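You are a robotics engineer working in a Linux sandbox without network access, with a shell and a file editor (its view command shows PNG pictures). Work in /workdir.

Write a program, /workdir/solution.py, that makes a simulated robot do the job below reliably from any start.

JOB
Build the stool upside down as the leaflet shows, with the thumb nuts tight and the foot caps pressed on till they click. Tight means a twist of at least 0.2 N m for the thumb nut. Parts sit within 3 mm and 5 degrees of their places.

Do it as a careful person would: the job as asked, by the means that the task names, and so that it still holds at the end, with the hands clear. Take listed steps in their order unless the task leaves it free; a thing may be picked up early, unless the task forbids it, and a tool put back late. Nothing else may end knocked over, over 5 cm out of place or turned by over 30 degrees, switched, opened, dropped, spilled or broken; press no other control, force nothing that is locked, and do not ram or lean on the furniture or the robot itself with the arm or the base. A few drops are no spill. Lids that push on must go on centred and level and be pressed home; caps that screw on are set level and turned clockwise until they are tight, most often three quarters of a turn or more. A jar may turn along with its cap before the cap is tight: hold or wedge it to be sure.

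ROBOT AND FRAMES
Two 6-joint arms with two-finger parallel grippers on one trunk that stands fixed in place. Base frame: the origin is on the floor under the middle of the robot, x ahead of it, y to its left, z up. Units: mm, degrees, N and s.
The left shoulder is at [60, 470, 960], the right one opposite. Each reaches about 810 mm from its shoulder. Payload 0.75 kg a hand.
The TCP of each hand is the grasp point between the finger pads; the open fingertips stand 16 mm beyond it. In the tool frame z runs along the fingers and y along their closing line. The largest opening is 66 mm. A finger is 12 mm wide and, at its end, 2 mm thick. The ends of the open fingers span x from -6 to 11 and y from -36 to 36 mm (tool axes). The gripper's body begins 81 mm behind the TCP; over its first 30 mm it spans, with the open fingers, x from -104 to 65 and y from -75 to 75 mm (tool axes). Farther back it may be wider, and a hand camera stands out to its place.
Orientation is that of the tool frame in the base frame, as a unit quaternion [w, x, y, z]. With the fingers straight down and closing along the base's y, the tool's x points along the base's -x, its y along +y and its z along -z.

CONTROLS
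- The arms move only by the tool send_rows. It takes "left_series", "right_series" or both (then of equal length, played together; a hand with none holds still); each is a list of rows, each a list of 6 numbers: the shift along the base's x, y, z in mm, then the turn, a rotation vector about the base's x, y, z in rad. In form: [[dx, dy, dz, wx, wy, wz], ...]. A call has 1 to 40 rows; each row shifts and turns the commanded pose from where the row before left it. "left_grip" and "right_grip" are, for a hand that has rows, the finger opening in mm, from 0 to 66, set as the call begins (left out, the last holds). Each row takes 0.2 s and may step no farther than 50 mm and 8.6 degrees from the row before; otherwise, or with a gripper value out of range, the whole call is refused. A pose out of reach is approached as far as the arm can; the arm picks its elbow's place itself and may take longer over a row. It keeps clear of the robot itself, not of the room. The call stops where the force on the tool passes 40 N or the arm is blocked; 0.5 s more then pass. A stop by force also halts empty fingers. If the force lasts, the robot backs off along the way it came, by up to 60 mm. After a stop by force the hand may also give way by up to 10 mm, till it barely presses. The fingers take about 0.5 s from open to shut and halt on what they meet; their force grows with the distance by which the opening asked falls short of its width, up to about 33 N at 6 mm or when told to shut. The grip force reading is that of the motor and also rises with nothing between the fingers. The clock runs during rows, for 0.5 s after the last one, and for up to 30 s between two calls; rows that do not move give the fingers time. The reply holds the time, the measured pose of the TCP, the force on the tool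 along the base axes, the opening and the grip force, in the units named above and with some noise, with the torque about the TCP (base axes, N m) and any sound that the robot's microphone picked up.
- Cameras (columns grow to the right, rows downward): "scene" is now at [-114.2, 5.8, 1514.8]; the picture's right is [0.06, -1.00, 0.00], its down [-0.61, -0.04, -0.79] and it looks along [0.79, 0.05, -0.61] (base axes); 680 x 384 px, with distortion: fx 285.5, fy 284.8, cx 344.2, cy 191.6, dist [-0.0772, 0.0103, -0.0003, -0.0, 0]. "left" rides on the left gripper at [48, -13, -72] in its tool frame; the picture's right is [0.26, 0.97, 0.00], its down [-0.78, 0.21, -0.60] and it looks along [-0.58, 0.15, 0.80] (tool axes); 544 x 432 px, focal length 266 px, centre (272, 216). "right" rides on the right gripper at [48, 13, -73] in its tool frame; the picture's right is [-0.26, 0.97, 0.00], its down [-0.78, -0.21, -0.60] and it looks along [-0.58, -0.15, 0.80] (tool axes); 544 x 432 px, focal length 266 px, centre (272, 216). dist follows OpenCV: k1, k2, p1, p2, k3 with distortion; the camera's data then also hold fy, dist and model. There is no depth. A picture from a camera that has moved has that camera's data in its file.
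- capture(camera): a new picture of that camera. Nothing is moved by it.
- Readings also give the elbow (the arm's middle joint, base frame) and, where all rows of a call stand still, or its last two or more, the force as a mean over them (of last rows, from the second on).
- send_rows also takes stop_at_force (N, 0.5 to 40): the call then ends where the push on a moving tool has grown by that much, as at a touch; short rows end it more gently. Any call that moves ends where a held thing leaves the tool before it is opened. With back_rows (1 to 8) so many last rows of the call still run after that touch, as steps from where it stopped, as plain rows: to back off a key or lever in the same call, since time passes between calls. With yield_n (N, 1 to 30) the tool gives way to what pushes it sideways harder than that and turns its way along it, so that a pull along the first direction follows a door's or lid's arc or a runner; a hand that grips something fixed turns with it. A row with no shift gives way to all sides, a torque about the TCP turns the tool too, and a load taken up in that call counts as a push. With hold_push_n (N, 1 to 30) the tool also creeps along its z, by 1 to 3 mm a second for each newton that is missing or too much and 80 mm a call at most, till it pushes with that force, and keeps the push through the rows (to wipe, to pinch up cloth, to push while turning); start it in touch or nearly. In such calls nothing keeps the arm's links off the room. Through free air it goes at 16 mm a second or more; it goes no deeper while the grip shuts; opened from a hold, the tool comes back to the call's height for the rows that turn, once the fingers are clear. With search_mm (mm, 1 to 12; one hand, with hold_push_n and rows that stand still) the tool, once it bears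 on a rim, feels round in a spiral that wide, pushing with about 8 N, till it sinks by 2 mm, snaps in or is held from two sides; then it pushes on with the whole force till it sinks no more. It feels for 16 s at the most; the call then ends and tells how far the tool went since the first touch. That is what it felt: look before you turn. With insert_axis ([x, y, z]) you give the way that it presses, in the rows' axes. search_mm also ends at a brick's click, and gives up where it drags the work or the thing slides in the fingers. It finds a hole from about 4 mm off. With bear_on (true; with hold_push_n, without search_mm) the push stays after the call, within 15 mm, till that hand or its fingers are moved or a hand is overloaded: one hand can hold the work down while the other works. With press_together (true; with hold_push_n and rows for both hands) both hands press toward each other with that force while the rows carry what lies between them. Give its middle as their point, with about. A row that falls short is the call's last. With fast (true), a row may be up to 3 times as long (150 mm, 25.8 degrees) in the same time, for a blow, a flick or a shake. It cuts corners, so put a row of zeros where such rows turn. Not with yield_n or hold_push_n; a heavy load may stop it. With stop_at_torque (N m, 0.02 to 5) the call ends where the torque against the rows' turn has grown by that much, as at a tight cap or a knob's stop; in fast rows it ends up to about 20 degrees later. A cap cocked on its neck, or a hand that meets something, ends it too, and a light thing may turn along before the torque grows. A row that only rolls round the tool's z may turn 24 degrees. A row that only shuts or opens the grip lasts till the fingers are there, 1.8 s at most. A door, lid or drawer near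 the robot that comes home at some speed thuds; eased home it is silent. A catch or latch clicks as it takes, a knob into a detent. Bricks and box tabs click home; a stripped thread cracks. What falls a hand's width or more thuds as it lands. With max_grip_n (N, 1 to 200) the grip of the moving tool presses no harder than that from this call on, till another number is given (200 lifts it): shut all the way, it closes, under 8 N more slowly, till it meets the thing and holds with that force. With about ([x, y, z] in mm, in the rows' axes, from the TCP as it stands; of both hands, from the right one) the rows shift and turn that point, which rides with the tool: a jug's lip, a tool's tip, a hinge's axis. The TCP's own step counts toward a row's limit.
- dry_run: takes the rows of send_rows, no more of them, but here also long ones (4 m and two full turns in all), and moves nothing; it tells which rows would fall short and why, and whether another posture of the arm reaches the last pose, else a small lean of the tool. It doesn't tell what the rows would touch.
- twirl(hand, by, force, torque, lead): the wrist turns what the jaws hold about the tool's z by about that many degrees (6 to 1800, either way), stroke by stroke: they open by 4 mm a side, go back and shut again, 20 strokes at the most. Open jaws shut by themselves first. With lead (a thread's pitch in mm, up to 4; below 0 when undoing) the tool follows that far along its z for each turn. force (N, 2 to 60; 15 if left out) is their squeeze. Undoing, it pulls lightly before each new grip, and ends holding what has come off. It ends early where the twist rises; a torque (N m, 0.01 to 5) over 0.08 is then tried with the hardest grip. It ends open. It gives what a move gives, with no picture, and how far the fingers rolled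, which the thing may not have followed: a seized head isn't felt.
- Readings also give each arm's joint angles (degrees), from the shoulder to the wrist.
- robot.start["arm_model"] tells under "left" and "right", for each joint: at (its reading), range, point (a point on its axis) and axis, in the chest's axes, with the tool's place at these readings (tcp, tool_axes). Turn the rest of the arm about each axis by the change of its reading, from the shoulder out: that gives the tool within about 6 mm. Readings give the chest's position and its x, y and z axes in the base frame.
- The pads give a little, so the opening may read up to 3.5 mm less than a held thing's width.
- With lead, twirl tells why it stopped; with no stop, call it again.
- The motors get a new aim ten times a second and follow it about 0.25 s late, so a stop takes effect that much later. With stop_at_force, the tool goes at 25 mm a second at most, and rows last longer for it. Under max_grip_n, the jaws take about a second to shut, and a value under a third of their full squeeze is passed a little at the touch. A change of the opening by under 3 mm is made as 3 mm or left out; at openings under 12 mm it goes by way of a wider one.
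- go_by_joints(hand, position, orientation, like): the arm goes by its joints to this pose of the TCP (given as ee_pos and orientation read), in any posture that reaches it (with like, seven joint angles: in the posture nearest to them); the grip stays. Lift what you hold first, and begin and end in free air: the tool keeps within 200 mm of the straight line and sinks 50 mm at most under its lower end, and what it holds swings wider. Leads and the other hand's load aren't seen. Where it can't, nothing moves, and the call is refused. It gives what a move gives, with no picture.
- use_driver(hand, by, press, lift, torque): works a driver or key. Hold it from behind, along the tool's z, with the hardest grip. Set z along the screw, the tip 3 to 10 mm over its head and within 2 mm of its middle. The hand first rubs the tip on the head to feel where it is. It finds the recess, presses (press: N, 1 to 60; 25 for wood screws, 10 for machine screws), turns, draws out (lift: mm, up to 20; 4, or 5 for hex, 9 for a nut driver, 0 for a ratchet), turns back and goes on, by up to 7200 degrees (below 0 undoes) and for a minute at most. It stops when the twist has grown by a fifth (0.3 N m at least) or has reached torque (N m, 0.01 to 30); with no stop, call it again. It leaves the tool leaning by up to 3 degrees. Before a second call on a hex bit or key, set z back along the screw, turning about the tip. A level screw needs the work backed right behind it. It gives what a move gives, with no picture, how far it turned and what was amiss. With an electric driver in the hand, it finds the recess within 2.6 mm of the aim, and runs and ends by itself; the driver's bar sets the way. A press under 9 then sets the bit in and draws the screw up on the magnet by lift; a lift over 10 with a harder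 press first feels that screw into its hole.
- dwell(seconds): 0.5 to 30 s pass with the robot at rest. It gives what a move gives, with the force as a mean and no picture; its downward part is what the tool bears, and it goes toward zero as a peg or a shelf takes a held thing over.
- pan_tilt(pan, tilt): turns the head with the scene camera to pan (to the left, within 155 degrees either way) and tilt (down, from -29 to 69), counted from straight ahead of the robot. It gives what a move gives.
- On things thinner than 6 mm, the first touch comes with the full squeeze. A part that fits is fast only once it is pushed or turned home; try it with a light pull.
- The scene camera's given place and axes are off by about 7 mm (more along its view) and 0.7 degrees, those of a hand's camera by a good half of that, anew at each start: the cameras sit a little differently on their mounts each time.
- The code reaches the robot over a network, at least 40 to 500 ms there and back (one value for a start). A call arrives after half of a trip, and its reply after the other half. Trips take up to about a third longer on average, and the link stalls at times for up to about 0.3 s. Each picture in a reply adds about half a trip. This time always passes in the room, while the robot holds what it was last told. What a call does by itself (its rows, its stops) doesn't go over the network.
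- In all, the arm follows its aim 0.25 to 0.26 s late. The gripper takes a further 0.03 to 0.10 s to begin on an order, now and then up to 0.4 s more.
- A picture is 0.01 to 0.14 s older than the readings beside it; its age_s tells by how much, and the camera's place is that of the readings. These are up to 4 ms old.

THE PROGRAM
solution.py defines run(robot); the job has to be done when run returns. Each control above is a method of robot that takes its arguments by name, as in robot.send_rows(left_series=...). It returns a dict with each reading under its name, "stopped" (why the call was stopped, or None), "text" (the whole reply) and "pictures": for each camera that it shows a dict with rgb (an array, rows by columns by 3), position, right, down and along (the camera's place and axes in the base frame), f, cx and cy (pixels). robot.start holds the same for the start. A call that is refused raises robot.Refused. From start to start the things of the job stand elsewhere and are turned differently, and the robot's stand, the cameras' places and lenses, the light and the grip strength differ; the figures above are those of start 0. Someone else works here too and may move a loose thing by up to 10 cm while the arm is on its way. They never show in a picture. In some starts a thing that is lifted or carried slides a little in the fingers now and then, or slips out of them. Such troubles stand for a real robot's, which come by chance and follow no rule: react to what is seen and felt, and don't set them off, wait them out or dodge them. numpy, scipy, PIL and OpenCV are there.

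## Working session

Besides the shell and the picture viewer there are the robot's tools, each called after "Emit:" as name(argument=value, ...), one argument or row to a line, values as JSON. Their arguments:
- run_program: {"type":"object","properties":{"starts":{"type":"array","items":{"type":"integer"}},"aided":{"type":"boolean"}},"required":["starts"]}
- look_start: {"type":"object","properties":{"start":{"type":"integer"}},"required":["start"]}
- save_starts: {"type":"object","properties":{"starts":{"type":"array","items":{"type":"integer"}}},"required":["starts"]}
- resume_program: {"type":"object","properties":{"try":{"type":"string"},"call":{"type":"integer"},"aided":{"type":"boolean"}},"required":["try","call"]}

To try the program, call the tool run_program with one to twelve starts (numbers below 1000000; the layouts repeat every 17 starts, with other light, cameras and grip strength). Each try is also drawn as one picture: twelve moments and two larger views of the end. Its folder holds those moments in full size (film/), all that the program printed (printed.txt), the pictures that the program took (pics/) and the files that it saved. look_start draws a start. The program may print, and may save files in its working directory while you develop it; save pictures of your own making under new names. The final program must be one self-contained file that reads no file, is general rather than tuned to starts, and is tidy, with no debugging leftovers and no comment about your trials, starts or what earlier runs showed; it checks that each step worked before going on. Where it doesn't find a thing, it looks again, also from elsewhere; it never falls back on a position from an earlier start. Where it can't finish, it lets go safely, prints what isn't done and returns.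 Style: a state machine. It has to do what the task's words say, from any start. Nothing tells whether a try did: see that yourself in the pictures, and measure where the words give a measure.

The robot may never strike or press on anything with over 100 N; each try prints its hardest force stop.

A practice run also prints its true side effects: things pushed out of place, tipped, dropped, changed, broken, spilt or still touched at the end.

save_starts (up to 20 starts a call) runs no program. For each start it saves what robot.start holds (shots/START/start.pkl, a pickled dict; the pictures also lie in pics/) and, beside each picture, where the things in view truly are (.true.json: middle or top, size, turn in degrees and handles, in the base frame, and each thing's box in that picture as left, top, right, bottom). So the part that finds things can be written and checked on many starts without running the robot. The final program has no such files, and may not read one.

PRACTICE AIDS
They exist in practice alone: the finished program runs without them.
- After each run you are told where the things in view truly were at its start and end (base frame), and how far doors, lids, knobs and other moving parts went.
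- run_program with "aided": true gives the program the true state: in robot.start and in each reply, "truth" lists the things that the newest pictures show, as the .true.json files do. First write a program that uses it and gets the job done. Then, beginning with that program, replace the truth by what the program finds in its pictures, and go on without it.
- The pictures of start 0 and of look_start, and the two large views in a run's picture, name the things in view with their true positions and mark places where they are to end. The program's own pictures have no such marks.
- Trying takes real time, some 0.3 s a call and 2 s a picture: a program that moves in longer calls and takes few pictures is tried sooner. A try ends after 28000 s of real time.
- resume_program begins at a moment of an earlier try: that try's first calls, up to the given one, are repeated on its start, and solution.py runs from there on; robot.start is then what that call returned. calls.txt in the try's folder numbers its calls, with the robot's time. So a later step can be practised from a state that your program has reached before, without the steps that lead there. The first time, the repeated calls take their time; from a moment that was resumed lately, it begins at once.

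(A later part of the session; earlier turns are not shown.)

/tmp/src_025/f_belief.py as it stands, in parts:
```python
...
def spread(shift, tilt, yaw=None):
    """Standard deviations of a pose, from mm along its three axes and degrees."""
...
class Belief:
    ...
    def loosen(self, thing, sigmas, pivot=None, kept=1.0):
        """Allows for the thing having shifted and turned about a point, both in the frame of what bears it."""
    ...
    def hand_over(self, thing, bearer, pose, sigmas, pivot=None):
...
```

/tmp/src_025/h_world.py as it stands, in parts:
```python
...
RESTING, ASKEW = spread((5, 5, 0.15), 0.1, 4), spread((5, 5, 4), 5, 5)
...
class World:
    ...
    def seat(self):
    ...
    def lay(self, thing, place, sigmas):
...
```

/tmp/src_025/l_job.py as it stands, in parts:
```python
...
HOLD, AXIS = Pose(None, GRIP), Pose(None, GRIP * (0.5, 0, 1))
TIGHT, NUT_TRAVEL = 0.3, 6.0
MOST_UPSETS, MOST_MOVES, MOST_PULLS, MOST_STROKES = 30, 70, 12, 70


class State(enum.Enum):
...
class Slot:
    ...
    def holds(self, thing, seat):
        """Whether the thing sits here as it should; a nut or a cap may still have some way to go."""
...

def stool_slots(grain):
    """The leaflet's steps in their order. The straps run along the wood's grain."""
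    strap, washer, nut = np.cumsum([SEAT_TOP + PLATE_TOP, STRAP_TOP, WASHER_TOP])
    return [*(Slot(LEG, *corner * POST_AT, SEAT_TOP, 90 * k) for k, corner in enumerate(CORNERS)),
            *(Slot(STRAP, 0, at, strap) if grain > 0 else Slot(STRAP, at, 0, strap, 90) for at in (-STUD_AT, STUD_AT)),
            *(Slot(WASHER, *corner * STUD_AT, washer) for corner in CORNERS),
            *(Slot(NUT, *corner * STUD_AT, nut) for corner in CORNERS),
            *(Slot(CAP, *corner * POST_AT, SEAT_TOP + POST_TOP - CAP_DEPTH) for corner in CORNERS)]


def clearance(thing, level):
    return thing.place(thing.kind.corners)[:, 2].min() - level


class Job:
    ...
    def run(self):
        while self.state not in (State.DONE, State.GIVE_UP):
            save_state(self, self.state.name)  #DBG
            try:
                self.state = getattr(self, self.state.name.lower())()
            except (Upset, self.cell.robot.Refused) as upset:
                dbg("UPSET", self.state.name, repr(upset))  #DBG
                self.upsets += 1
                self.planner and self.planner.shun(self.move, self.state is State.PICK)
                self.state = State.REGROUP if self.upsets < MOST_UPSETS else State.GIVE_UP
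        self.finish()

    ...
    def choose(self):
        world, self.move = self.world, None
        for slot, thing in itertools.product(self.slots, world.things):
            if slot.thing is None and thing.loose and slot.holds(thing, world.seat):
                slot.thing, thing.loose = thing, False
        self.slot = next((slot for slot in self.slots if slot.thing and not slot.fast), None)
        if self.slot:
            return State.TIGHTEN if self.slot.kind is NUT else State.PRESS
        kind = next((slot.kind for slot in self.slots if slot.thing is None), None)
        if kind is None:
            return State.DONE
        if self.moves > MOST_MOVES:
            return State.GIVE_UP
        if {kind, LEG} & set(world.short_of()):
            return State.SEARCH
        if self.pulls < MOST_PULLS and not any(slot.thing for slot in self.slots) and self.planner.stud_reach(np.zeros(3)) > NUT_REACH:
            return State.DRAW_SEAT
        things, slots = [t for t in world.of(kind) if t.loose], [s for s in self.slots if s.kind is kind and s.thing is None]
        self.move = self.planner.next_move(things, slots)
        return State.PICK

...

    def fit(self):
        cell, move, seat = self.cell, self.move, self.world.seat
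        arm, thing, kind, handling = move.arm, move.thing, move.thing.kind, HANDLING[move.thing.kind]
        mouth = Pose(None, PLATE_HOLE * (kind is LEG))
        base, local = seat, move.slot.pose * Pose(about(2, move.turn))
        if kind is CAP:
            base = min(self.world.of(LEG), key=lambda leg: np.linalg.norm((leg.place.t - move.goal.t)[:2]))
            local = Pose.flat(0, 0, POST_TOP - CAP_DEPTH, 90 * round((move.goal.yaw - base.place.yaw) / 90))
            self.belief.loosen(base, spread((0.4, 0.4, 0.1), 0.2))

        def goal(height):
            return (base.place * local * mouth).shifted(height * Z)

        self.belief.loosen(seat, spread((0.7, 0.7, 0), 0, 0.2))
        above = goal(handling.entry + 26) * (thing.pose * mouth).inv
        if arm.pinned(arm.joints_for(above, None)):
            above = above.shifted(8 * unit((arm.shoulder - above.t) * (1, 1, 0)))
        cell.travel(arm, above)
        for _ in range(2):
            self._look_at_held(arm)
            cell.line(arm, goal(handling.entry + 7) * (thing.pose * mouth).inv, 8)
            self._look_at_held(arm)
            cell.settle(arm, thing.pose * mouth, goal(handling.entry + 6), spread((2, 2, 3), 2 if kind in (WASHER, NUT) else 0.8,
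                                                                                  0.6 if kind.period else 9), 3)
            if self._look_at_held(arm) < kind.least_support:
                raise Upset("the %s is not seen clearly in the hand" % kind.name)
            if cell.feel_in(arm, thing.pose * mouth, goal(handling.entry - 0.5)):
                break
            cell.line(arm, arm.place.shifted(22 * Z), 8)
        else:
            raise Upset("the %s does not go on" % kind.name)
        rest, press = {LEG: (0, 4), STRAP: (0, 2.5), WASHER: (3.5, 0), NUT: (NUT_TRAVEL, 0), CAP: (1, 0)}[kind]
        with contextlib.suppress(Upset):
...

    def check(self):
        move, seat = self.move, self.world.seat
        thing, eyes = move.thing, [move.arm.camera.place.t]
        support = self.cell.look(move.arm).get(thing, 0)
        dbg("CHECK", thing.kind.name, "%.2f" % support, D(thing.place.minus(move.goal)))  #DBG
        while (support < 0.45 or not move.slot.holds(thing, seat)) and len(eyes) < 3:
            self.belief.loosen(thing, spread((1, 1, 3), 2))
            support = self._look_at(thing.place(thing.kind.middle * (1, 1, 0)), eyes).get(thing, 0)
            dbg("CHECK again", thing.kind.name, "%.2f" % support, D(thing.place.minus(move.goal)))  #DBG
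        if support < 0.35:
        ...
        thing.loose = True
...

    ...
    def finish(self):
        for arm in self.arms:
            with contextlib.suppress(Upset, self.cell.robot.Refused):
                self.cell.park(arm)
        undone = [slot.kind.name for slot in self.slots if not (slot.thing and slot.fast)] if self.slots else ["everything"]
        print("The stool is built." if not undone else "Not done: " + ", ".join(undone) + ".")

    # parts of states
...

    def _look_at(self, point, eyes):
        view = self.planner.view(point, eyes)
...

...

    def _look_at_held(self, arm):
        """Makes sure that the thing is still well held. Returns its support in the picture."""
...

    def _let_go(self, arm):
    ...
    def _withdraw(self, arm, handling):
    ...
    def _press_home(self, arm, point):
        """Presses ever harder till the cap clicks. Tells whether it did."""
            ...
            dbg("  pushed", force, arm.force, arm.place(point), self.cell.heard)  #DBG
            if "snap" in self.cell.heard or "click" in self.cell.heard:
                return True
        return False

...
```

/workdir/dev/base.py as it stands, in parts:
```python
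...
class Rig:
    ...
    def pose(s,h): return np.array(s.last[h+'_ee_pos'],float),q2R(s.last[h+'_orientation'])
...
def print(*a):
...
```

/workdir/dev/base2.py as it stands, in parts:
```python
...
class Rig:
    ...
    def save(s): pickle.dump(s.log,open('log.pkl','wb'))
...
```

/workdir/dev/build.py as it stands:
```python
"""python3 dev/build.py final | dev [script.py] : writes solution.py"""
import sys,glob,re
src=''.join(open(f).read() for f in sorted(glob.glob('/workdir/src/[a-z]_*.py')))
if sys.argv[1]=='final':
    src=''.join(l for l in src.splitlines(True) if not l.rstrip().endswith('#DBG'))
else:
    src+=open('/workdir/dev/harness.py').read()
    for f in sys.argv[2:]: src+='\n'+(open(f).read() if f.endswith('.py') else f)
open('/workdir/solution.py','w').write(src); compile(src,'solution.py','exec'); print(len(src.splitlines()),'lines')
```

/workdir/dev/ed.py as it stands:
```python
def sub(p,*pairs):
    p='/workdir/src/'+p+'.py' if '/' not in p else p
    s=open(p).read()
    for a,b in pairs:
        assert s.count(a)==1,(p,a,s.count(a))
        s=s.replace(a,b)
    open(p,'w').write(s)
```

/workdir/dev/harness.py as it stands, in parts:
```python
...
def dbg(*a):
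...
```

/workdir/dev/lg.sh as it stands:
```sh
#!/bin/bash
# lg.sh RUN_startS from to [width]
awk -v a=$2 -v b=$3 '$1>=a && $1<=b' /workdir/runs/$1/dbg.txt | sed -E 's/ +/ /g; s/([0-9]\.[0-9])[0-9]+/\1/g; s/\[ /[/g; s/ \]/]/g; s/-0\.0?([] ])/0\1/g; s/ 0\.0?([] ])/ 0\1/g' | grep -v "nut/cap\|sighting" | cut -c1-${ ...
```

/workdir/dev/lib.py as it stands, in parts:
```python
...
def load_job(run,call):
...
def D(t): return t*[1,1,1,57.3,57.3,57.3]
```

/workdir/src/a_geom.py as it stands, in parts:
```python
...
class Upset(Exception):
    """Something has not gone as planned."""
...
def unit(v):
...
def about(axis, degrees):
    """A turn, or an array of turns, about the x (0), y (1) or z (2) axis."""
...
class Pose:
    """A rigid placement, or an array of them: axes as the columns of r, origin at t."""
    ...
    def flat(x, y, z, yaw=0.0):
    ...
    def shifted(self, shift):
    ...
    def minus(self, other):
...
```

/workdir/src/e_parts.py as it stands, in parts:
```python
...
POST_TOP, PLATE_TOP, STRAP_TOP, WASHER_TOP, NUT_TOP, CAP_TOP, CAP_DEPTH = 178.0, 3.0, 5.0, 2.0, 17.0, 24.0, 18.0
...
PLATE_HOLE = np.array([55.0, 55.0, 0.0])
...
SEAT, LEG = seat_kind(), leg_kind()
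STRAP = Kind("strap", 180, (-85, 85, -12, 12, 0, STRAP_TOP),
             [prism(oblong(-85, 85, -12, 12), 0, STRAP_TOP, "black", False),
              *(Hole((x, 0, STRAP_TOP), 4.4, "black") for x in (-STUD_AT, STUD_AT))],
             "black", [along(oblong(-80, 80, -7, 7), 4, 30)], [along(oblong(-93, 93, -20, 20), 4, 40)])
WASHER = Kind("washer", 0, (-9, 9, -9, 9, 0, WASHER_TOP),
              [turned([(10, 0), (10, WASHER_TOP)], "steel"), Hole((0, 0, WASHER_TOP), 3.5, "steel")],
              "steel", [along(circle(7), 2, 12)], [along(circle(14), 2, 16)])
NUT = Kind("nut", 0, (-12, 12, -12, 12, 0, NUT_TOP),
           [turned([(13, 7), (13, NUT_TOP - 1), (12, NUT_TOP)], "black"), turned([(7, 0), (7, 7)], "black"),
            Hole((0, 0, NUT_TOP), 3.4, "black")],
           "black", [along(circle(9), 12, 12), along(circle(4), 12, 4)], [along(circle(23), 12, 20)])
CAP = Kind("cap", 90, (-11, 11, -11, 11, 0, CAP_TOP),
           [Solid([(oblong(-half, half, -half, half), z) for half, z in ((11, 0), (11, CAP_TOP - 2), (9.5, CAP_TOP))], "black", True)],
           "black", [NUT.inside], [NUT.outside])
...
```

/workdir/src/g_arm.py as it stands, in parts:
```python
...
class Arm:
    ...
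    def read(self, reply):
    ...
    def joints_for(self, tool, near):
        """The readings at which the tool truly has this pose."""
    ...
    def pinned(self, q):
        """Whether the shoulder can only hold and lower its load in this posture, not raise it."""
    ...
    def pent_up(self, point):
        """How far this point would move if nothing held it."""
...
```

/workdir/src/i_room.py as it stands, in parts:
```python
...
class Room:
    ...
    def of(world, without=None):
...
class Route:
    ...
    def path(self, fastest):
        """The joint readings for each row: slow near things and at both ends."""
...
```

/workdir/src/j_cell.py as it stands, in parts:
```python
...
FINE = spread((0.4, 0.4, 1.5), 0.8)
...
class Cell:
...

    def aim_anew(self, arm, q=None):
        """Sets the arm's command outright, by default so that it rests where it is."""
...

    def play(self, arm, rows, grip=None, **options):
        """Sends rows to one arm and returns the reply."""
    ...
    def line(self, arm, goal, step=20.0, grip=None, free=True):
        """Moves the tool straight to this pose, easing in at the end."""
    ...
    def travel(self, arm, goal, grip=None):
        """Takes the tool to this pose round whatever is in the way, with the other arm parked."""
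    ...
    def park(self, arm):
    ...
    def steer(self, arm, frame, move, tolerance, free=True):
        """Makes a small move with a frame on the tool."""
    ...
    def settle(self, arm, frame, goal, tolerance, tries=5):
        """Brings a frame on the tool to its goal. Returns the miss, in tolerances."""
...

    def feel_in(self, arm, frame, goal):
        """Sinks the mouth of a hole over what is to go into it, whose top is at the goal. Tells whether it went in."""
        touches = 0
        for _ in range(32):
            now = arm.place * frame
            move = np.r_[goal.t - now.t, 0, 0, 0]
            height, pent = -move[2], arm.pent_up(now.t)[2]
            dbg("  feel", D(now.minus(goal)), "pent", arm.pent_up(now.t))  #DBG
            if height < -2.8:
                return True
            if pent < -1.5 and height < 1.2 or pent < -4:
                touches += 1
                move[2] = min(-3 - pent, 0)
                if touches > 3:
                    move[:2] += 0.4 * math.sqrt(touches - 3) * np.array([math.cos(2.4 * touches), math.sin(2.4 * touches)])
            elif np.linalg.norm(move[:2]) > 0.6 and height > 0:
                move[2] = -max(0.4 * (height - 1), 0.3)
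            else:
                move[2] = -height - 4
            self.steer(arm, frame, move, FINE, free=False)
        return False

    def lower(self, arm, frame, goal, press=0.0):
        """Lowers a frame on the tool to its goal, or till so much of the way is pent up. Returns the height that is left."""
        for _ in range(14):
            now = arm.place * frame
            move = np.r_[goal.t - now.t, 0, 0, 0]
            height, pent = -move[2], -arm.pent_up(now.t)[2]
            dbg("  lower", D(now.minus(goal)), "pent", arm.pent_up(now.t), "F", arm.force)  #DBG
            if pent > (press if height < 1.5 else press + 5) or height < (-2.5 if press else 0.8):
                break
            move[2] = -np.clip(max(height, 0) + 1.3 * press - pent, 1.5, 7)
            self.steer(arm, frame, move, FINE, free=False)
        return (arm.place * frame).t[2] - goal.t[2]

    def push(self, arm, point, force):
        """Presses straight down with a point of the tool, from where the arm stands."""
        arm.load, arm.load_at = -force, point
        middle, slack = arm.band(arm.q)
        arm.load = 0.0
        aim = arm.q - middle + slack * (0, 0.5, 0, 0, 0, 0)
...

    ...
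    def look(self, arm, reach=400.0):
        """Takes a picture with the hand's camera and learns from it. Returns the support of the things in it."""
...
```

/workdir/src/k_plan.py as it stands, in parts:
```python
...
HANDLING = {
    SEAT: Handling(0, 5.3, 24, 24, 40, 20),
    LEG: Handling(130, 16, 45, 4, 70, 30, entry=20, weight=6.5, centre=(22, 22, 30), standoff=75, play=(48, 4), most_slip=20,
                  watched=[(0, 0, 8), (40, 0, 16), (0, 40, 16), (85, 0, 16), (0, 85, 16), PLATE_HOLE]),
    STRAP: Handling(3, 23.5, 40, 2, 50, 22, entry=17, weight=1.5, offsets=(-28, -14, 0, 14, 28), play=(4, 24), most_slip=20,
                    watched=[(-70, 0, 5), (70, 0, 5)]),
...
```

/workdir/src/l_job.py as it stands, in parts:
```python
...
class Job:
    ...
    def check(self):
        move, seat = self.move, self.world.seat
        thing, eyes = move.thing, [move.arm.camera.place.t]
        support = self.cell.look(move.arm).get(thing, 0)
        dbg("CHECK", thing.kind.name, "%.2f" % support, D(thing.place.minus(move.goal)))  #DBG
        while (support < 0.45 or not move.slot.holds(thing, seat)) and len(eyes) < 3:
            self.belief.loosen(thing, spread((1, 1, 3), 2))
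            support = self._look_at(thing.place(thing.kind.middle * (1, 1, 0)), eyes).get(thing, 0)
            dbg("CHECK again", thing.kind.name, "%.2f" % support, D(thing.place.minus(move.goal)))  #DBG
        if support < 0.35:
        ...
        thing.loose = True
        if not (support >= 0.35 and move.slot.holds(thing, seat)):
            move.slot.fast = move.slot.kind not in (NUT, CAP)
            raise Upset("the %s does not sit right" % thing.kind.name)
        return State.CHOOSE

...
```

View /workdir/runs/026_start5/film.png

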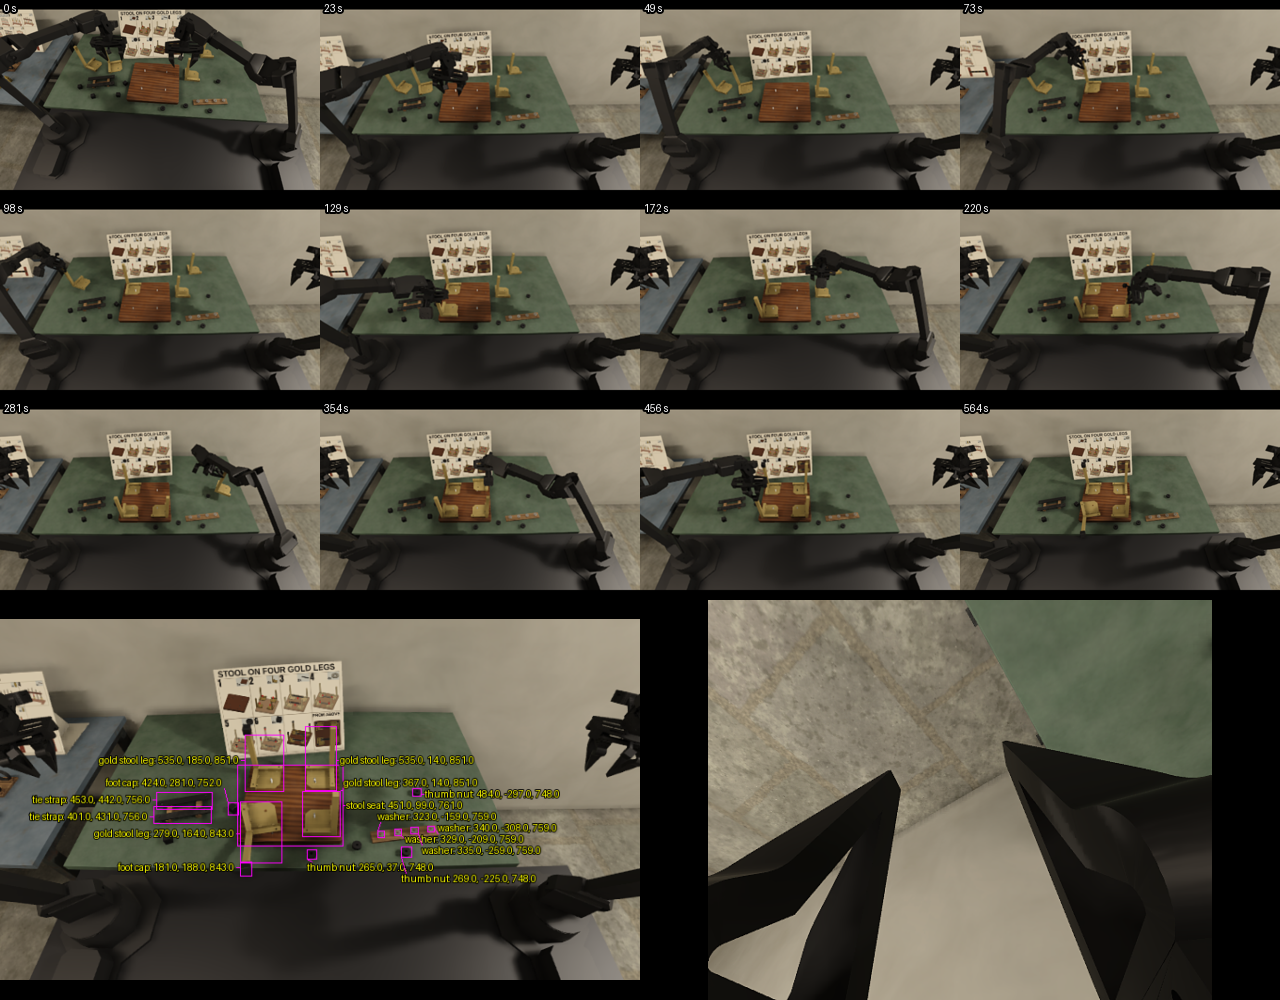

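```bash
cd /workdir; cat > dev/ov.py <<'E'
# ov.py cols RUN:CALL ... : montage of overlays -> /tmp/m.png
import sys
from PIL import Image
cols=int(sys.argv[1]); ims=[]
for a in sys.argv[2:]:
    r,k=a.split(':')[:2]; im=Image.open(f'/workdir/runs/{r}/looks/{int(k):04d}.jpg')
    if len(a.split(':'))>2:
        x,y,h=map(int,a.split(':')[2].split(',')); im=im.crop((2*x-2*h,2*y-2*h,2*x+2*h,2*y+2*h))
    ims.append(im.rotate(180))
w,h=ims[0].size; m=Image.new('RGB',(cols*w,-(-len(ims)//cols)*h))
for i,im in enumerate(ims): m.paste(im,((i%cols)*w,(i//cols)*h))
m.thumbnail((1400,1400)); m.save('/tmp/m.png')
E
python3 dev/ov.py 2 026_start5:289:290,150,150 026_start5:293:290,150,150; dev/lg.sh 026_start5 284 293 200 | grep look
```

```text
 286 441.2 look l [0.2 0.1 0.4 0 0 0] seat 0.6 leg 0.6 leg 0.5 stra 0.7 cap 0.8 cap 0.6 | held 0.8 [0.1 0 -0.8 0.2 1.7 0.1]
 288 443.2 look l [0.1 0 0 0 0.0 0] seat 0.7 leg 0.6 leg 0.6 stra 0.7 cap 0.7 cap 0.7 cap 0.6 | held 0.7 [0.0 0 -0.1 0 0.0 0]
 289 443.2 look l [0.0 0 0 0 0.0 0] seat 0.7 leg 0.6 leg 0.6 stra 0.7 cap 0.7 cap 0.7 cap 0.5 | held 0.7 [0.0 0 0 0 0 0]
 293 456.7 look l [-0.3 0 0.2 0 0 0] seat 0.9 leg 0.6 leg 0.6 leg 0.4 stra 0.7 stra 0.6 cap 0.8 cap 0.6 cap 0.6 | held 0.8 [0 0.1 0 -0.3 0 0.3]
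```

View /tmp/m.png

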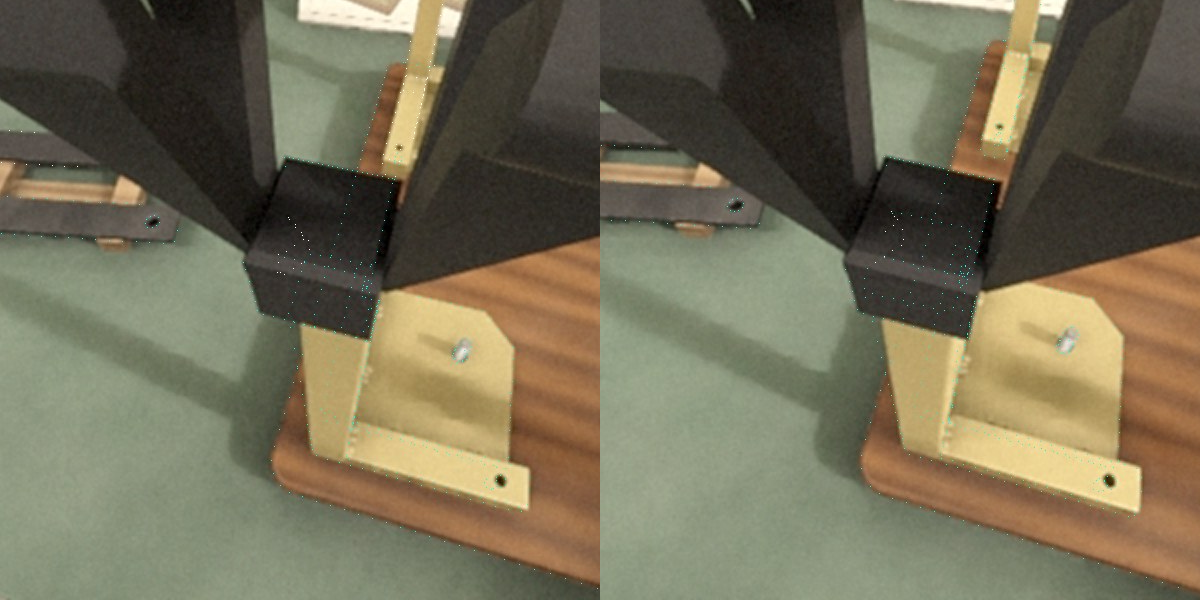

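```bash
cd /workdir; cat > /tmp/z.py <<'E'
exec(open('/workdir/dev/lib.py').read())
for run,ks in (('025_start5',(284,)),('025_start0',(303,)),('025_start3',(318,364,410,467)),('025_start9',(234,))):
  for k in ks:
    ks2=sorted(int(os.path.basename(f)[:-4]) for f in glob.glob(f'/workdir/runs/{run}/states/*.pkl'))
    k=min(ks2,key=lambda a:abs(a-k)); job=load_job(run,k); print(run,k,job.state.name,'seat',D(job.world.seat.pose.minus(Pose.flat(*job.world.seat.pose.t,job.world.seat.pose.yaw))))
    for s in job.slots[:4]:
        t=s.thing; print('   ',D(t.pose.minus(s.pose)),'top off',(t.pose((0,0,178))-s.pose((0,0,178))).round(1),'sig',D(np.sqrt(np.diag(job.belief.cov)[t.block])))
E
python3 /tmp/z.py
```

```text
025_start5 284 FIT seat [ 0.    0.    0.   -0.03  0.05  0.  ]
    [ 0.81 -0.23  1.47  0.17  0.24  0.05] top off [ 1.6 -0.8  1.5] sig [0.16 0.16 0.52 0.1  0.12 0.11]
    [-0.67 -0.66 -0.38  0.14  0.22 -0.24] top off [ 0.  -1.1 -0.4] sig [0.16 0.16 0.34 0.1  0.13 0.11]
    [-0.82  0.97  0.86 -0.22  0.33 -0.13] top off [0.2 1.6 0.9] sig [0.15 0.14 0.35 0.14 0.1  0.09]
    [-0.84 -0.77 -1.13 -0.98 -1.19  0.39] top off [-4.6  2.3 -1.2] sig [0.24 0.22 0.78 0.1  0.12 0.14]
025_start0 307 FIT seat [ 0.    0.    0.   -0.    0.09 -0.  ]
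    [-0.83  0.33 -0.67  0.08 -0.18 -0.06] top off [-1.4  0.1 -0.7] sig [0.21 0.22 0.68 0.2  0.11 0.19]
    [-0.04  0.23  0.02  0.44 -0.1  -0.04] top off [-0.3 -1.1  0. ] sig [0.1  0.13 0.23 0.07 0.08 0.07]
    [ 0.62 -0.73  0.51 -0.27 -0.02 -0.06] top off [0.5 0.1 0.5] sig [0.24 0.2  0.79 0.1  0.1  0.14]
    [-0.78 -0.33 -0.21  0.14 -0.09  0.12] top off [-1.  -0.8 -0.2] sig [0.15 0.13 0.33 0.07 0.08 0.1 ]
025_start3 322 FIT seat [ 0.    0.    0.    0.12 -0.02  0.  ]
    [-0.21  0.67  0.43 -0.13  0.01 -0.27] top off [-0.2  1.1  0.4] sig [0.06 0.05 0.09 0.04 0.05 0.03]
    [-0.75 -0.27  0.43  0.04 -0.33 -0.15] top off [-1.8 -0.4  0.4] sig [0.21 0.21 0.88 0.09 0.13 0.15]
    [-0.62  0.97  0.04 -0.05  0.02  0.35] top off [-0.6  1.1  0. ] sig [0.06 0.08 0.12 0.07 0.05 0.04]
    [ 0.43 -0.38 -0.42 -0.04  0.01 -0.02] top off [ 0.5 -0.2 -0.4] sig [0.2  0.21 0.77 0.11 0.09 0.16]
025_start3 366 FIT seat [ 0.    0.    0.    0.11 -0.02  0.  ]
    [-0.21  0.67  0.43 -0.13  0.01 -0.27] top off [-0.2  1.1  0.4] sig [0.06 0.05 0.09 0.04 0.05 0.03]
    [-0.73 -0.3   0.27  0.03 -0.3  -0.22] top off [-1.7 -0.4  0.3] sig [0.15 0.15 0.31 0.08 0.09 0.11]
    [-0.45  0.66  0.03 -0.1   0.24  0.22] top off [0.3 1.  0. ] sig [0.12 0.13 0.15 0.13 0.07 0.07]
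    [ 0.46 -0.33 -0.42 -0.11  0.04  0.04] top off [ 0.6  0.  -0.4] sig [0.14 0.13 0.26 0.08 0.08 0.1 ]
025_start3 414 FIT seat [0.   0.   0.   0.09 0.   0.  ]
    [-0.23  0.68  0.33 -0.13  0.01 -0.25] top off [-0.2  1.1  0.3] sig [0.05 0.04 0.08 0.04 0.04 0.03]
    [-0.62 -0.15  0.46  0.04 -0.31 -0.23] top off [-1.6 -0.3  0.5] sig [0.12 0.11 0.19 0.08 0.08 0.08]
    [-0.58  0.8  -0.04 -0.09  0.14  0.26] top off [-0.2  1.1 -0. ] sig [0.06 0.07 0.11 0.06 0.05 0.04]
    [ 0.44 -0.65  0.12 -0.03  0.03  0.03] top off [ 0.5 -0.6  0.1] sig [0.05 0.07 0.09 0.05 0.06 0.05]
025_start3 472 FIT seat [ 0.    0.    0.    0.1   0.01 -0.  ]
    [-0.21  0.67  0.33 -0.13  0.   -0.24] top off [-0.2  1.1  0.3] sig [0.04 0.04 0.07 0.04 0.04 0.03]
    [-0.84 -0.77  0.48  0.15 -0.23 -0.53] top off [-1.6 -1.2  0.5] sig [0.12 0.12 0.17 0.12 0.18 0.09]
    [-0.54  0.79  0.02 -0.08  0.1   0.26] top off [-0.2  1.1  0. ] sig [0.06 0.07 0.09 0.06 0.05 0.04]
    [ 0.5  -0.56  0.16 -0.04  0.04 -0.02] top off [ 0.6 -0.4  0.2] sig [0.04 0.05 0.08 0.05 0.05 0.03]
025_start9 234 FIT seat [ 0.    0.    0.   -0.01  0.03  0.  ]
    [ 0.76  0.1  -0.09  0.18  0.11  0.09] top off [ 1.1 -0.4 -0.1] sig [0.13 0.11 0.22 0.09 0.1  0.08]
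    [ 0.56 -0.63 -0.25  0.28 -0.13 -0.24] top off [ 0.2 -1.5 -0.2] sig [0.14 0.18 0.29 0.09 0.09 0.11]
    [-0.43  0.86  0.72  0.28  0.01  0.21] top off [-0.4  0.   0.7] sig [0.28 0.46 0.84 0.17 0.11 0.23]
    [ 0.18 -0.62  0.18 -0.06  0.11  0.32] top off [ 0.5 -0.4  0.2] sig [0.14 0.13 0.19 0.09 0.09 0.1 ]
```

```bash
cd /workdir; python3 - <<'E'
exec(open('/workdir/dev/ed.py').read())
s=open('src/j_cell.py').read()
a=s.index('    def feel_in('); b=s.index('    def push(')
s=s[:a]+'''    def feel_in(self, arm, frame, goal):
        """Sinks the mouth of a hole over what is to go into it, whose top is at the goal. Tells whether it seems to be in."""
        touches = 0
        for _ in range(16):
            now = arm.place * frame
            move = np.r_[goal.t - now.t, 0, 0, 0]
            height, aside, pent = -move[2], np.linalg.norm(move[:2]), arm.pent_up(now.t)[2]
            dbg("  feel", D(now.minus(goal)), "pent", arm.pent_up(now.t))  #DBG
            touches += height < 0.3 or pent < -1.5 and height < 2
            if height < -2.8 or touches > 5:
                break
            if pent < -1.5 and height < 1.2 or pent < -4:
                move[2] = min(-3 - pent, 0)
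            elif aside > (0.6 if height > 0.3 else 1.4):
                move[2] = -max(0.4 * (height - 1), 0.3)
            else:
                move[2] = -height - 4
            self.steer(arm, frame, move, FINE, free=False)
        return height < -2.8

    def search_in(self, arm, force):
        """Lets the arm feel round for the way in, and press down with this force. Tells whether it found it."""
        stopped = self.play(arm, [[0.0] * 6] * 3, hold_push_n=force, search_mm=4, insert_axis=[0, 0, -1])["stopped"]
        if not stopped:
            self.aim_anew(arm)
        return bool(stopped)

    def lower(self, arm, frame, goal, press=0.0):
        """Lowers a frame on the tool to its goal, or till so much of the way is pent up, or till it sinks no more."""
        heights = [np.inf] * 5
        for _ in range(14):
            now = arm.place * frame
            move = np.r_[goal.t - now.t, 0, 0, 0]
            height, pent = -move[2], -arm.pent_up(now.t)[2]
            dbg("  lower", D(now.minus(goal)), "pent", arm.pent_up(now.t), "F", arm.force)  #DBG
            stalled = heights[-3 if height < 2.5 else -5] - height < 0.6
            if stalled or pent > (press if height < 1.5 else press + 5) or height < (-2.5 if press else 0.8):
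                break
            heights.append(height)
            move[2] = -np.clip(max(height, 0) + 1.3 * press - pent, 1.5, 7)
            self.steer(arm, frame, move, FINE, free=False)

'''+s[b:]
open('src/j_cell.py','w').write(s)

s=open('src/l_job.py').read()
a=s.index('    def fit(self):'); b=s.index('    def check(self):')
s=s[:a]+'''    def fit(self):
        """Brings the held part over its stud or post, and tries till it goes on."""
        cell, move, seat = self.cell, self.move, self.world.seat
        arm, thing, entry = move.arm, move.thing, HANDLING[move.thing.kind].entry
        joint = Joint(move, self.world)
        self.belief.loosen(seat, spread((0.7, 0.7, 0), 0, 0.2))
        above = joint.tool(entry + 26)
        if arm.pinned(arm.joints_for(above, None)):
            above = above.shifted(8 * unit((arm.shoulder - above.t) * (1, 1, 0)))
        cell.travel(arm, above)
        for _ in range(MOST_TRIES):
            self._hover(joint)
            if self._put_on(joint):
                break
            cell.aim_anew(arm)
            cell.line(arm, arm.place.shifted((entry + 12 - joint.miss[2]) * Z), 8, free=False)
        else:
            raise Upset("the %s does not go on" % thing.kind.name)
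        self._let_go(arm)
        self.belief.hand_over(thing, seat, seat.place.inv * joint.place.shifted(NUT_TRAVEL * Z * (thing.kind is NUT)),
                              spread((0.8, 0.8, 2.5), 1.5))
        self._withdraw(arm, HANDLING[thing.kind])
        return State.CHECK

'''+s[b:]
s=s.replace('''    def _look_at_held(self, arm):''','''    def _hover(self, joint):
        """Lines the held part up just over its stud or post."""
        arm, kind, entry = self.move.arm, joint.thing.kind, HANDLING[joint.thing.kind].entry
        self._look_at_held(arm)
        self.cell.line(arm, joint.tool(entry + 7), 8)
        self._look_at_held(arm)
        tolerance = spread((2, 2, 3), 2 if kind in (WASHER, NUT) else 0.8, 0.6 if kind.period else 9)
        self.cell.settle(arm, joint.frame, joint.goal(entry + 6), tolerance, 3)
        if self._look_at_held(arm) < kind.least_support:
            raise Upset("the %s is not seen clearly in the hand" % kind.name)

    def _put_on(self, joint):
        """Feels the part onto its stud or post and takes it down. Tells whether it got there."""
        cell, arm, kind, handling = self.cell, self.move.arm, joint.thing.kind, HANDLING[joint.thing.kind]
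        entered = cell.feel_in(arm, joint.frame, joint.goal(handling.entry - 0.5))
        cell.heard = ""
        if kind is CAP or kind is NUT and not entered:
            entered = cell.search_in(arm, 20 if kind is CAP else 6)
        if cell.heard_click():
            self.move.slot.fast = True
            return True
        if not entered:
            return False
        self._look_at_held(arm)
        dbg("  entered", joint.miss, "%.1f" % joint.lean)  #DBG
        if joint.miss[2] > handling.entry - 1.5 or np.linalg.norm(joint.miss[:2]) > 3.5:
            return False
        if kind is CAP:
            self.move.slot.fast = joint.miss[2] < 10 and self._press_home(arm, joint.thing.pose((0, 0, CAP_TOP / 2)))
            return joint.miss[2] < 10
        rest, press = {LEG: (0, 4), STRAP: (0, 2.5), WASHER: (3.5, 0), NUT: (NUT_TRAVEL, 0)}[kind]
        with contextlib.suppress(Upset):
            cell.lower(arm, joint.frame, joint.goal(rest), press)
        if kind in (WASHER, NUT):
            return True
        self._look_at_held(arm)
        dbg("  down", joint.miss, "%.1f" % joint.lean)  #DBG
        return joint.miss[2] < 4.5 and joint.lean < 4

    def _look_at_held(self, arm):''')
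s=s.replace('''def clearance(thing, level):''','''class Joint:
    """A held part and its place on the seat or on a leg, both measured at the mouth of the part's hole."""

    def __init__(self, move, world):
        self.thing, self.mouth = move.thing, Pose(None, PLATE_HOLE * (move.thing.kind is LEG))
        self.base, self.local = world.seat, move.slot.pose * Pose(about(2, move.turn))
        if move.thing.kind is CAP:
            self.base = min(world.of(LEG), key=lambda leg: np.linalg.norm((leg.place.t - move.goal.t)[:2]))
            self.local = Pose.flat(0, 0, POST_TOP - CAP_DEPTH, 90 * round((move.goal.yaw - self.base.place.yaw) / 90))
            world.belief.loosen(self.base, spread((0.3, 0.3, 0.1), 0.03))

    @property
    def place(self):
        return self.base.place * self.local

    @property
    def frame(self):
        return self.thing.pose * self.mouth

    @property
    def miss(self):
        return (self.thing.place * self.mouth).t - self.goal(0).t

    @property
    def lean(self):
        return (self.place.inv * self.thing.place).lean

    def goal(self, height):
        return (self.place * self.mouth).shifted(height * Z)

    def tool(self, height):
        return self.goal(height) * self.frame.inv


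def clearance(thing, level):''')
open('src/l_job.py','w').write(s)
sub('l_job',("MOST_UPSETS, MOST_MOVES, MOST_PULLS, MOST_STROKES = 30, 70, 12, 70","MOST_UPSETS, MOST_MOVES, MOST_PULLS, MOST_TRIES, MOST_STROKES = 30, 70, 12, 5, 70"),
('''                slot.thing, thing.loose = thing, False
''','''                slot.thing, thing.loose = thing, False
                if slot.fast and slot.kind is not CAP:
                    self.belief.hand_over(thing, world.seat, slot.seated(world.seat.place.inv * thing.place), SEATED)
'''),
('''

def stool_slots(grain):''','''
    def seated(self, pose):
        """The pose of a part that lies flat here, turned the way that this pose is."""
        period = self.kind.period or 1
        return self.pose * Pose(about(2, period * round((pose.yaw - self.pose.yaw) / period)))


def stool_slots(grain):'''),
("TIGHT, NUT_TRAVEL = 0.3, 6.0\n","TIGHT, NUT_TRAVEL = 0.3, 6.0\nSEATED = spread((0.4, 0.4, 0.1), 0.03, 0.3)\n"),
('''            if "snap" in self.cell.heard or "click" in self.cell.heard:
''','''            if self.cell.heard_click():
'''),
('''                self.state = State.REGROUP if self.upsets < MOST_UPSETS else State.GIVE_UP''','''                self.state = State.REGROUP if self.upsets < MOST_UPSETS + 5 else State.GIVE_UP'''),
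('''        if self.moves > MOST_MOVES:
            return State.GIVE_UP
''',''),
('''        self.slot = next((slot for slot in self.slots if slot.thing and not slot.fast), None)
''','''        if self.moves > MOST_MOVES or self.upsets > MOST_UPSETS:
            return State.GIVE_UP
        self.slot = next((slot for slot in self.slots if slot.thing and not slot.fast), None)
'''),
('''            with contextlib.suppress(Upset, self.cell.robot.Refused):
                self.cell.park(arm)
''','''            with contextlib.suppress(Upset, self.cell.robot.Refused):
                if arm.held:
                    self._leave_below(arm)
                self.cell.park(arm)
'''),
('''    def _look_at(self, point, eyes):''','''    def _leave_below(self, arm):
        """Lowers what the arm holds till it rests on something, and lets go."""
        thing = arm.held
        with contextlib.suppress(Upset):
            for _ in range(3):
                self.cell.lower(arm, thing.pose, thing.place.shifted(-clearance(thing, self.world.table.place.t[2]) * Z), 1.5)
        self._let_go(arm)
        self.world.lay(thing, thing.place, ASKEW)
        self._withdraw(arm, HANDLING[thing.kind])

    def _look_at(self, point, eyes):'''))
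sub('j_cell',('''    def aim_anew(self''','''    def heard_click(self):
        return "snap" in self.heard or "click" in self.heard

    def aim_anew(self'''))
E
grep -h "heard" runs/02[4-6]_*/dbg.txt | grep -o "heard: [a-z ,]*" | sort | uniq -c; sed -n '/^class Pose/,/^class Solid/p' src/a_geom.py
```

```text
     13 heard: snap
      2 heard: thud
class Pose:
    """A rigid placement, or an array of them: axes as the columns of r, origin at t."""

    def __init__(self, r=None, t=(0, 0, 0)):
        self.r = np.eye(3) if r is None else np.array(r, float)
        self.t = np.array(t, float)

    @staticmethod
    def flat(x, y, z, yaw=0.0):
        return Pose(about(2, yaw), (x, y, z))

    def __mul__(self, other):
        return Pose(self.r @ other.r, (self.r @ other.t[..., None])[..., 0] + self.t)

    def __call__(self, points):
        points = np.asarray(points, float)
        return points @ self.r.swapaxes(-1, -2) + (self.t[..., None, :] if points.ndim > 1 else self.t)

    def __getitem__(self, index):
        return Pose(self.r[index], np.broadcast_to(self.t, self.r.shape[:-1])[index])

    @property
    def inv(self):
        return Pose(self.r.swapaxes(-1, -2), -(self.t[..., None, :] @ self.r)[..., 0, :])

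    @property
    def yaw(self):
        return heading(self.r[..., 0])

    @property
    def lean(self):
        return np.degrees(np.arccos(np.clip(self.r[..., 2, 2], -1, 1)))

    def shifted(self, shift):
        return Pose(self.r, self.t + shift)

    def nudged(self, twist):
        """Shifted and turned about its own origin, along the parent's axes."""
        return Pose(turn(twist[3:]) @ self.r, self.t + twist[:3])

    def minus(self, other):
        return np.r_[self.t - other.t, turn_of(self.r @ other.r.T)]


# ---------------------------------------------------------------- shapes

def circle(radius, centre=(0, 0), sides=32):
    a = np.arange(sides) * 2 * np.pi / sides
    return np.c_[np.cos(a), np.sin(a)] * radius * (1 + 3.3 / sides ** 2) + centre


def oblong(x0, x1, y0, y1):
    return np.array([[x0, y0], [x1, y0], [x1, y1], [x0, y1]], float)


def rounded_square(half, radius, steps=5):
    corners = []
    for k in range(4):
        a = np.radians(90 * k + np.linspace(0, 90, steps))
        centre = (half - radius) * np.sign([np.cos(a[1]), np.sin(a[1])])
        corners.append(centre + radius * np.c_[np.cos(a), np.sin(a)])
    return np.vstack(corners)


def along(outline, z, count):
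    """Points spread evenly along a closed outline, at this height."""
    closed = np.vstack([outline, outline[:1]])
    way = np.r_[0, np.cumsum(np.linalg.norm(np.diff(closed, axis=0), axis=1))]
    marks = (np.arange(count) + 0.5) * way[-1] / count
    return np.c_[np.interp(marks, way, closed[:, 0]), np.interp(marks, way, closed[:, 1]), np.full(count, z)]


def grid(*axes):
    return np.array(list(itertools.product(*axes)), float)


class Solid:
```

```bash
cd /workdir; python3 - <<'E'
exec(open('/workdir/dev/ed.py').read())
sub('l_job',('''        """The pose of a part that lies flat here, turned the way that this pose is."""
        period = self.kind.period or 1
        return self.pose * Pose(about(2, period * round((pose.yaw - self.pose.yaw) / period)))
''','''        """The pose of a part that is seen at this pose and lies flat here; a leg has no play."""
        return self.pose if self.kind is LEG else Pose.flat(*pose.t[:2], self.pose.t[2], pose.yaw)
'''),("SEATED = spread((0.4, 0.4, 0.1), 0.03, 0.3)","SEATED = spread((0.5, 0.5, 0.1), 0.03, 0.3)"),
('''        thing, eyes = move.thing, [move.arm.camera.place.t]
''','''        thing, eyes = move.thing, [move.arm.camera.place.t]
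        if thing.kind is CAP and move.slot.fast:
            move.slot.thing = thing
            self.belief.loosen(thing, SEATED, kept=0.0)
            self.cell.look(move.arm)
            return State.CHOOSE
'''),
('''        if not (support >= 0.35 and move.slot.holds(thing, seat)):
            move.slot.fast = move.slot.kind not in (NUT, CAP)
''','''        if not (support >= 0.35 and move.slot.holds(thing, seat)):
'''),
("if slot.fast and slot.kind is not CAP:","if slot.fast:"))
E
python3 dev/t9.py 2 5 2>&1 | tail -30 | cut -c1-170; python3 dev/build.py dev "STOP_AT=lambda job: job.upsets>=6 or _S.now>3000"
```

```text
  nut    r cost  5.8 tilt -25 [ 400. -180.] -> [400. 100.] slot j3 105 48 0.2s P[20 gap 29][14 gap 34][23 gap 24]
       strokes l tilt 5 120 0.8s j3 72
  cap    l cost  0.6 tilt  -0 [390. 283.] -> [345. 155.] slot j3 114 90 0.1s P[24 gap 34][15 gap 35][10 gap 26]
  cap    l cost  4.1 tilt -25 [473. 543.] -> [595. 155.] slot j3 79 52 0.1s [15 gap 31][15 gap 26]
  cap    l cost  4.7 tilt -30 [384. 232.] -> [345. -95.] slot j3 101 56 0.0s [14 gap 31][14 gap 17]
5 seat [450. 100. 740.] 0 reach 637
  leg    l cost  4.2 tilt -15 [591. 428.] -> [575. 225.] slot j3 71 54 0.1s P[18 gap 62][10 gap 27][15 gap 7 B 11.4 12.0 miss 0 q3 40 q5 77..100]
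  leg    r cost  5.5 tilt  10 [490. -93.] -> [ 420. -170.] SPOT j3 55 93 1.6s P[14 gap 28][16 gap 27][SLIDE 104 mm 3 deg B 12.3 9.8 q5 57 q4 -8..-8]
  leg    r cost  0.9 tilt  -0 [ 420. -170.] -> [325. -25.] slot j3 86 65 0.1s [5 gap 27][12 gap 26 B 9.9 11.5 miss 0 q3 59 q5 74..86]
  leg    l cost  2.8 tilt -20 [551. 583.] -> [325. 225.] slot j3 94 124 0.0s P[18 gap 28][10 gap 30][34 gap 26 B 9.9 6.5 miss 0 q3 90 q5 54..87]
  leg    r cost 30.3 tilt -40 [ 706. -207.] -> [ 535. -335.] SPOT j3 50 105 2.2s P[16 gap 27][17 gap 40][SLIDE 214 mm -34 deg B 13.7 9.4 q5 38 q4 -53..-22]
  leg    r cost 13.1 tilt -15 [ 535. -335.] -> [ 480. -430.] SPOT j3 90 99 1.8s [6 gap 29][20 gap 29 B 9.9 8.9 miss 0 q3 86 q5 62..85]
  leg    r cost  9.3 tilt -45 [ 480. -430.] -> [575. -25.] slot j3 91 45 0.0s [13 gap 29][18 gap 26 B 9.6 13.5 miss 0 q3 40 q5 45..87]
  strap  l cost  2.3 tilt   5 [453. 442.] -> [520. 100.] slot j3 112 54 0.2s P[20 gap 23][11 gap 41][14 gap 16]
  strap  l cost  2.0 tilt  -0 [401. 431.] -> [380. 100.] slot j3 124 89 0.1s [12 gap 23][11 gap 27]
  washer r cost  2.0 tilt  -5 [ 335. -259.] -> [380.  30.] slot j3 123 47 1.7s P[18 gap 28][13 gap 42][14 gap 15]
  washer r cost  6.9 tilt  -0 [ 329. -209.] -> [280. -90.] SPOT j3 115 99 2.5s [15 gap 10][7 gap 10]
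  washer l cost  3.4 tilt  15 [280. -90.] -> [520. 170.] slot j3 55 81 1.0s P[18 gap 10][23 gap 17][17 gap 11]
  washer r cost  8.7 tilt -30 [ 340. -308.] -> [520.  30.] slot j3 133 49 2.2s P[15 gap 25][12 gap 38][13 gap 12]
  washer r cost  6.8 tilt  -0 [ 323. -159.] -> [280. -90.] SPOT j3 107 99 1.6s [9 gap 24][5 gap 10]
  washer l cost  3.3 tilt  15 [280. -90.] -> [380. 170.] slot j3 55 94 0.3s P[18 gap 10][23 gap 17][15 gap 11]
  nut    l cost  0.4 tilt  -0 [265.  37.] -> [380. 170.] slot j3 86 97 1.2s [9 gap 22][13 gap 17]
       strokes l tilt 5 120 0.7s j3 93
  nut    r cost  1.6 tilt  -5 [ 269. -225.] -> [380.  30.] slot j3 122 47 0.5s P[18 gap 17][15 gap 37][19 gap 15]
       strokes l tilt 5 120 0.9s j3 63
  nut    r cost  7.9 tilt -10 [ 484. -297.] -> [450. -20.] SPOT j3 84 57 1.6s [17 gap 8][13 gap 16]
  nut    l cost  2.8 tilt -20 [450. -20.] -> [520.  30.] slot j3 58 54 0.2s P[22 gap 16][22 gap 21][17 gap 25]
       strokes l tilt 21 60 0.2s j3 54
  cap    l cost  0.5 tilt  -0 [424. 281.] -> [325. 225.] slot j3 106 106 0.1s [10 gap 26][12 gap 26]
  cap    l cost  1.4 tilt -10 [336. 305.] -> [325. -25.] slot j3 120 57 0.0s [12 gap 20][16 gap 15]
2549 lines
```

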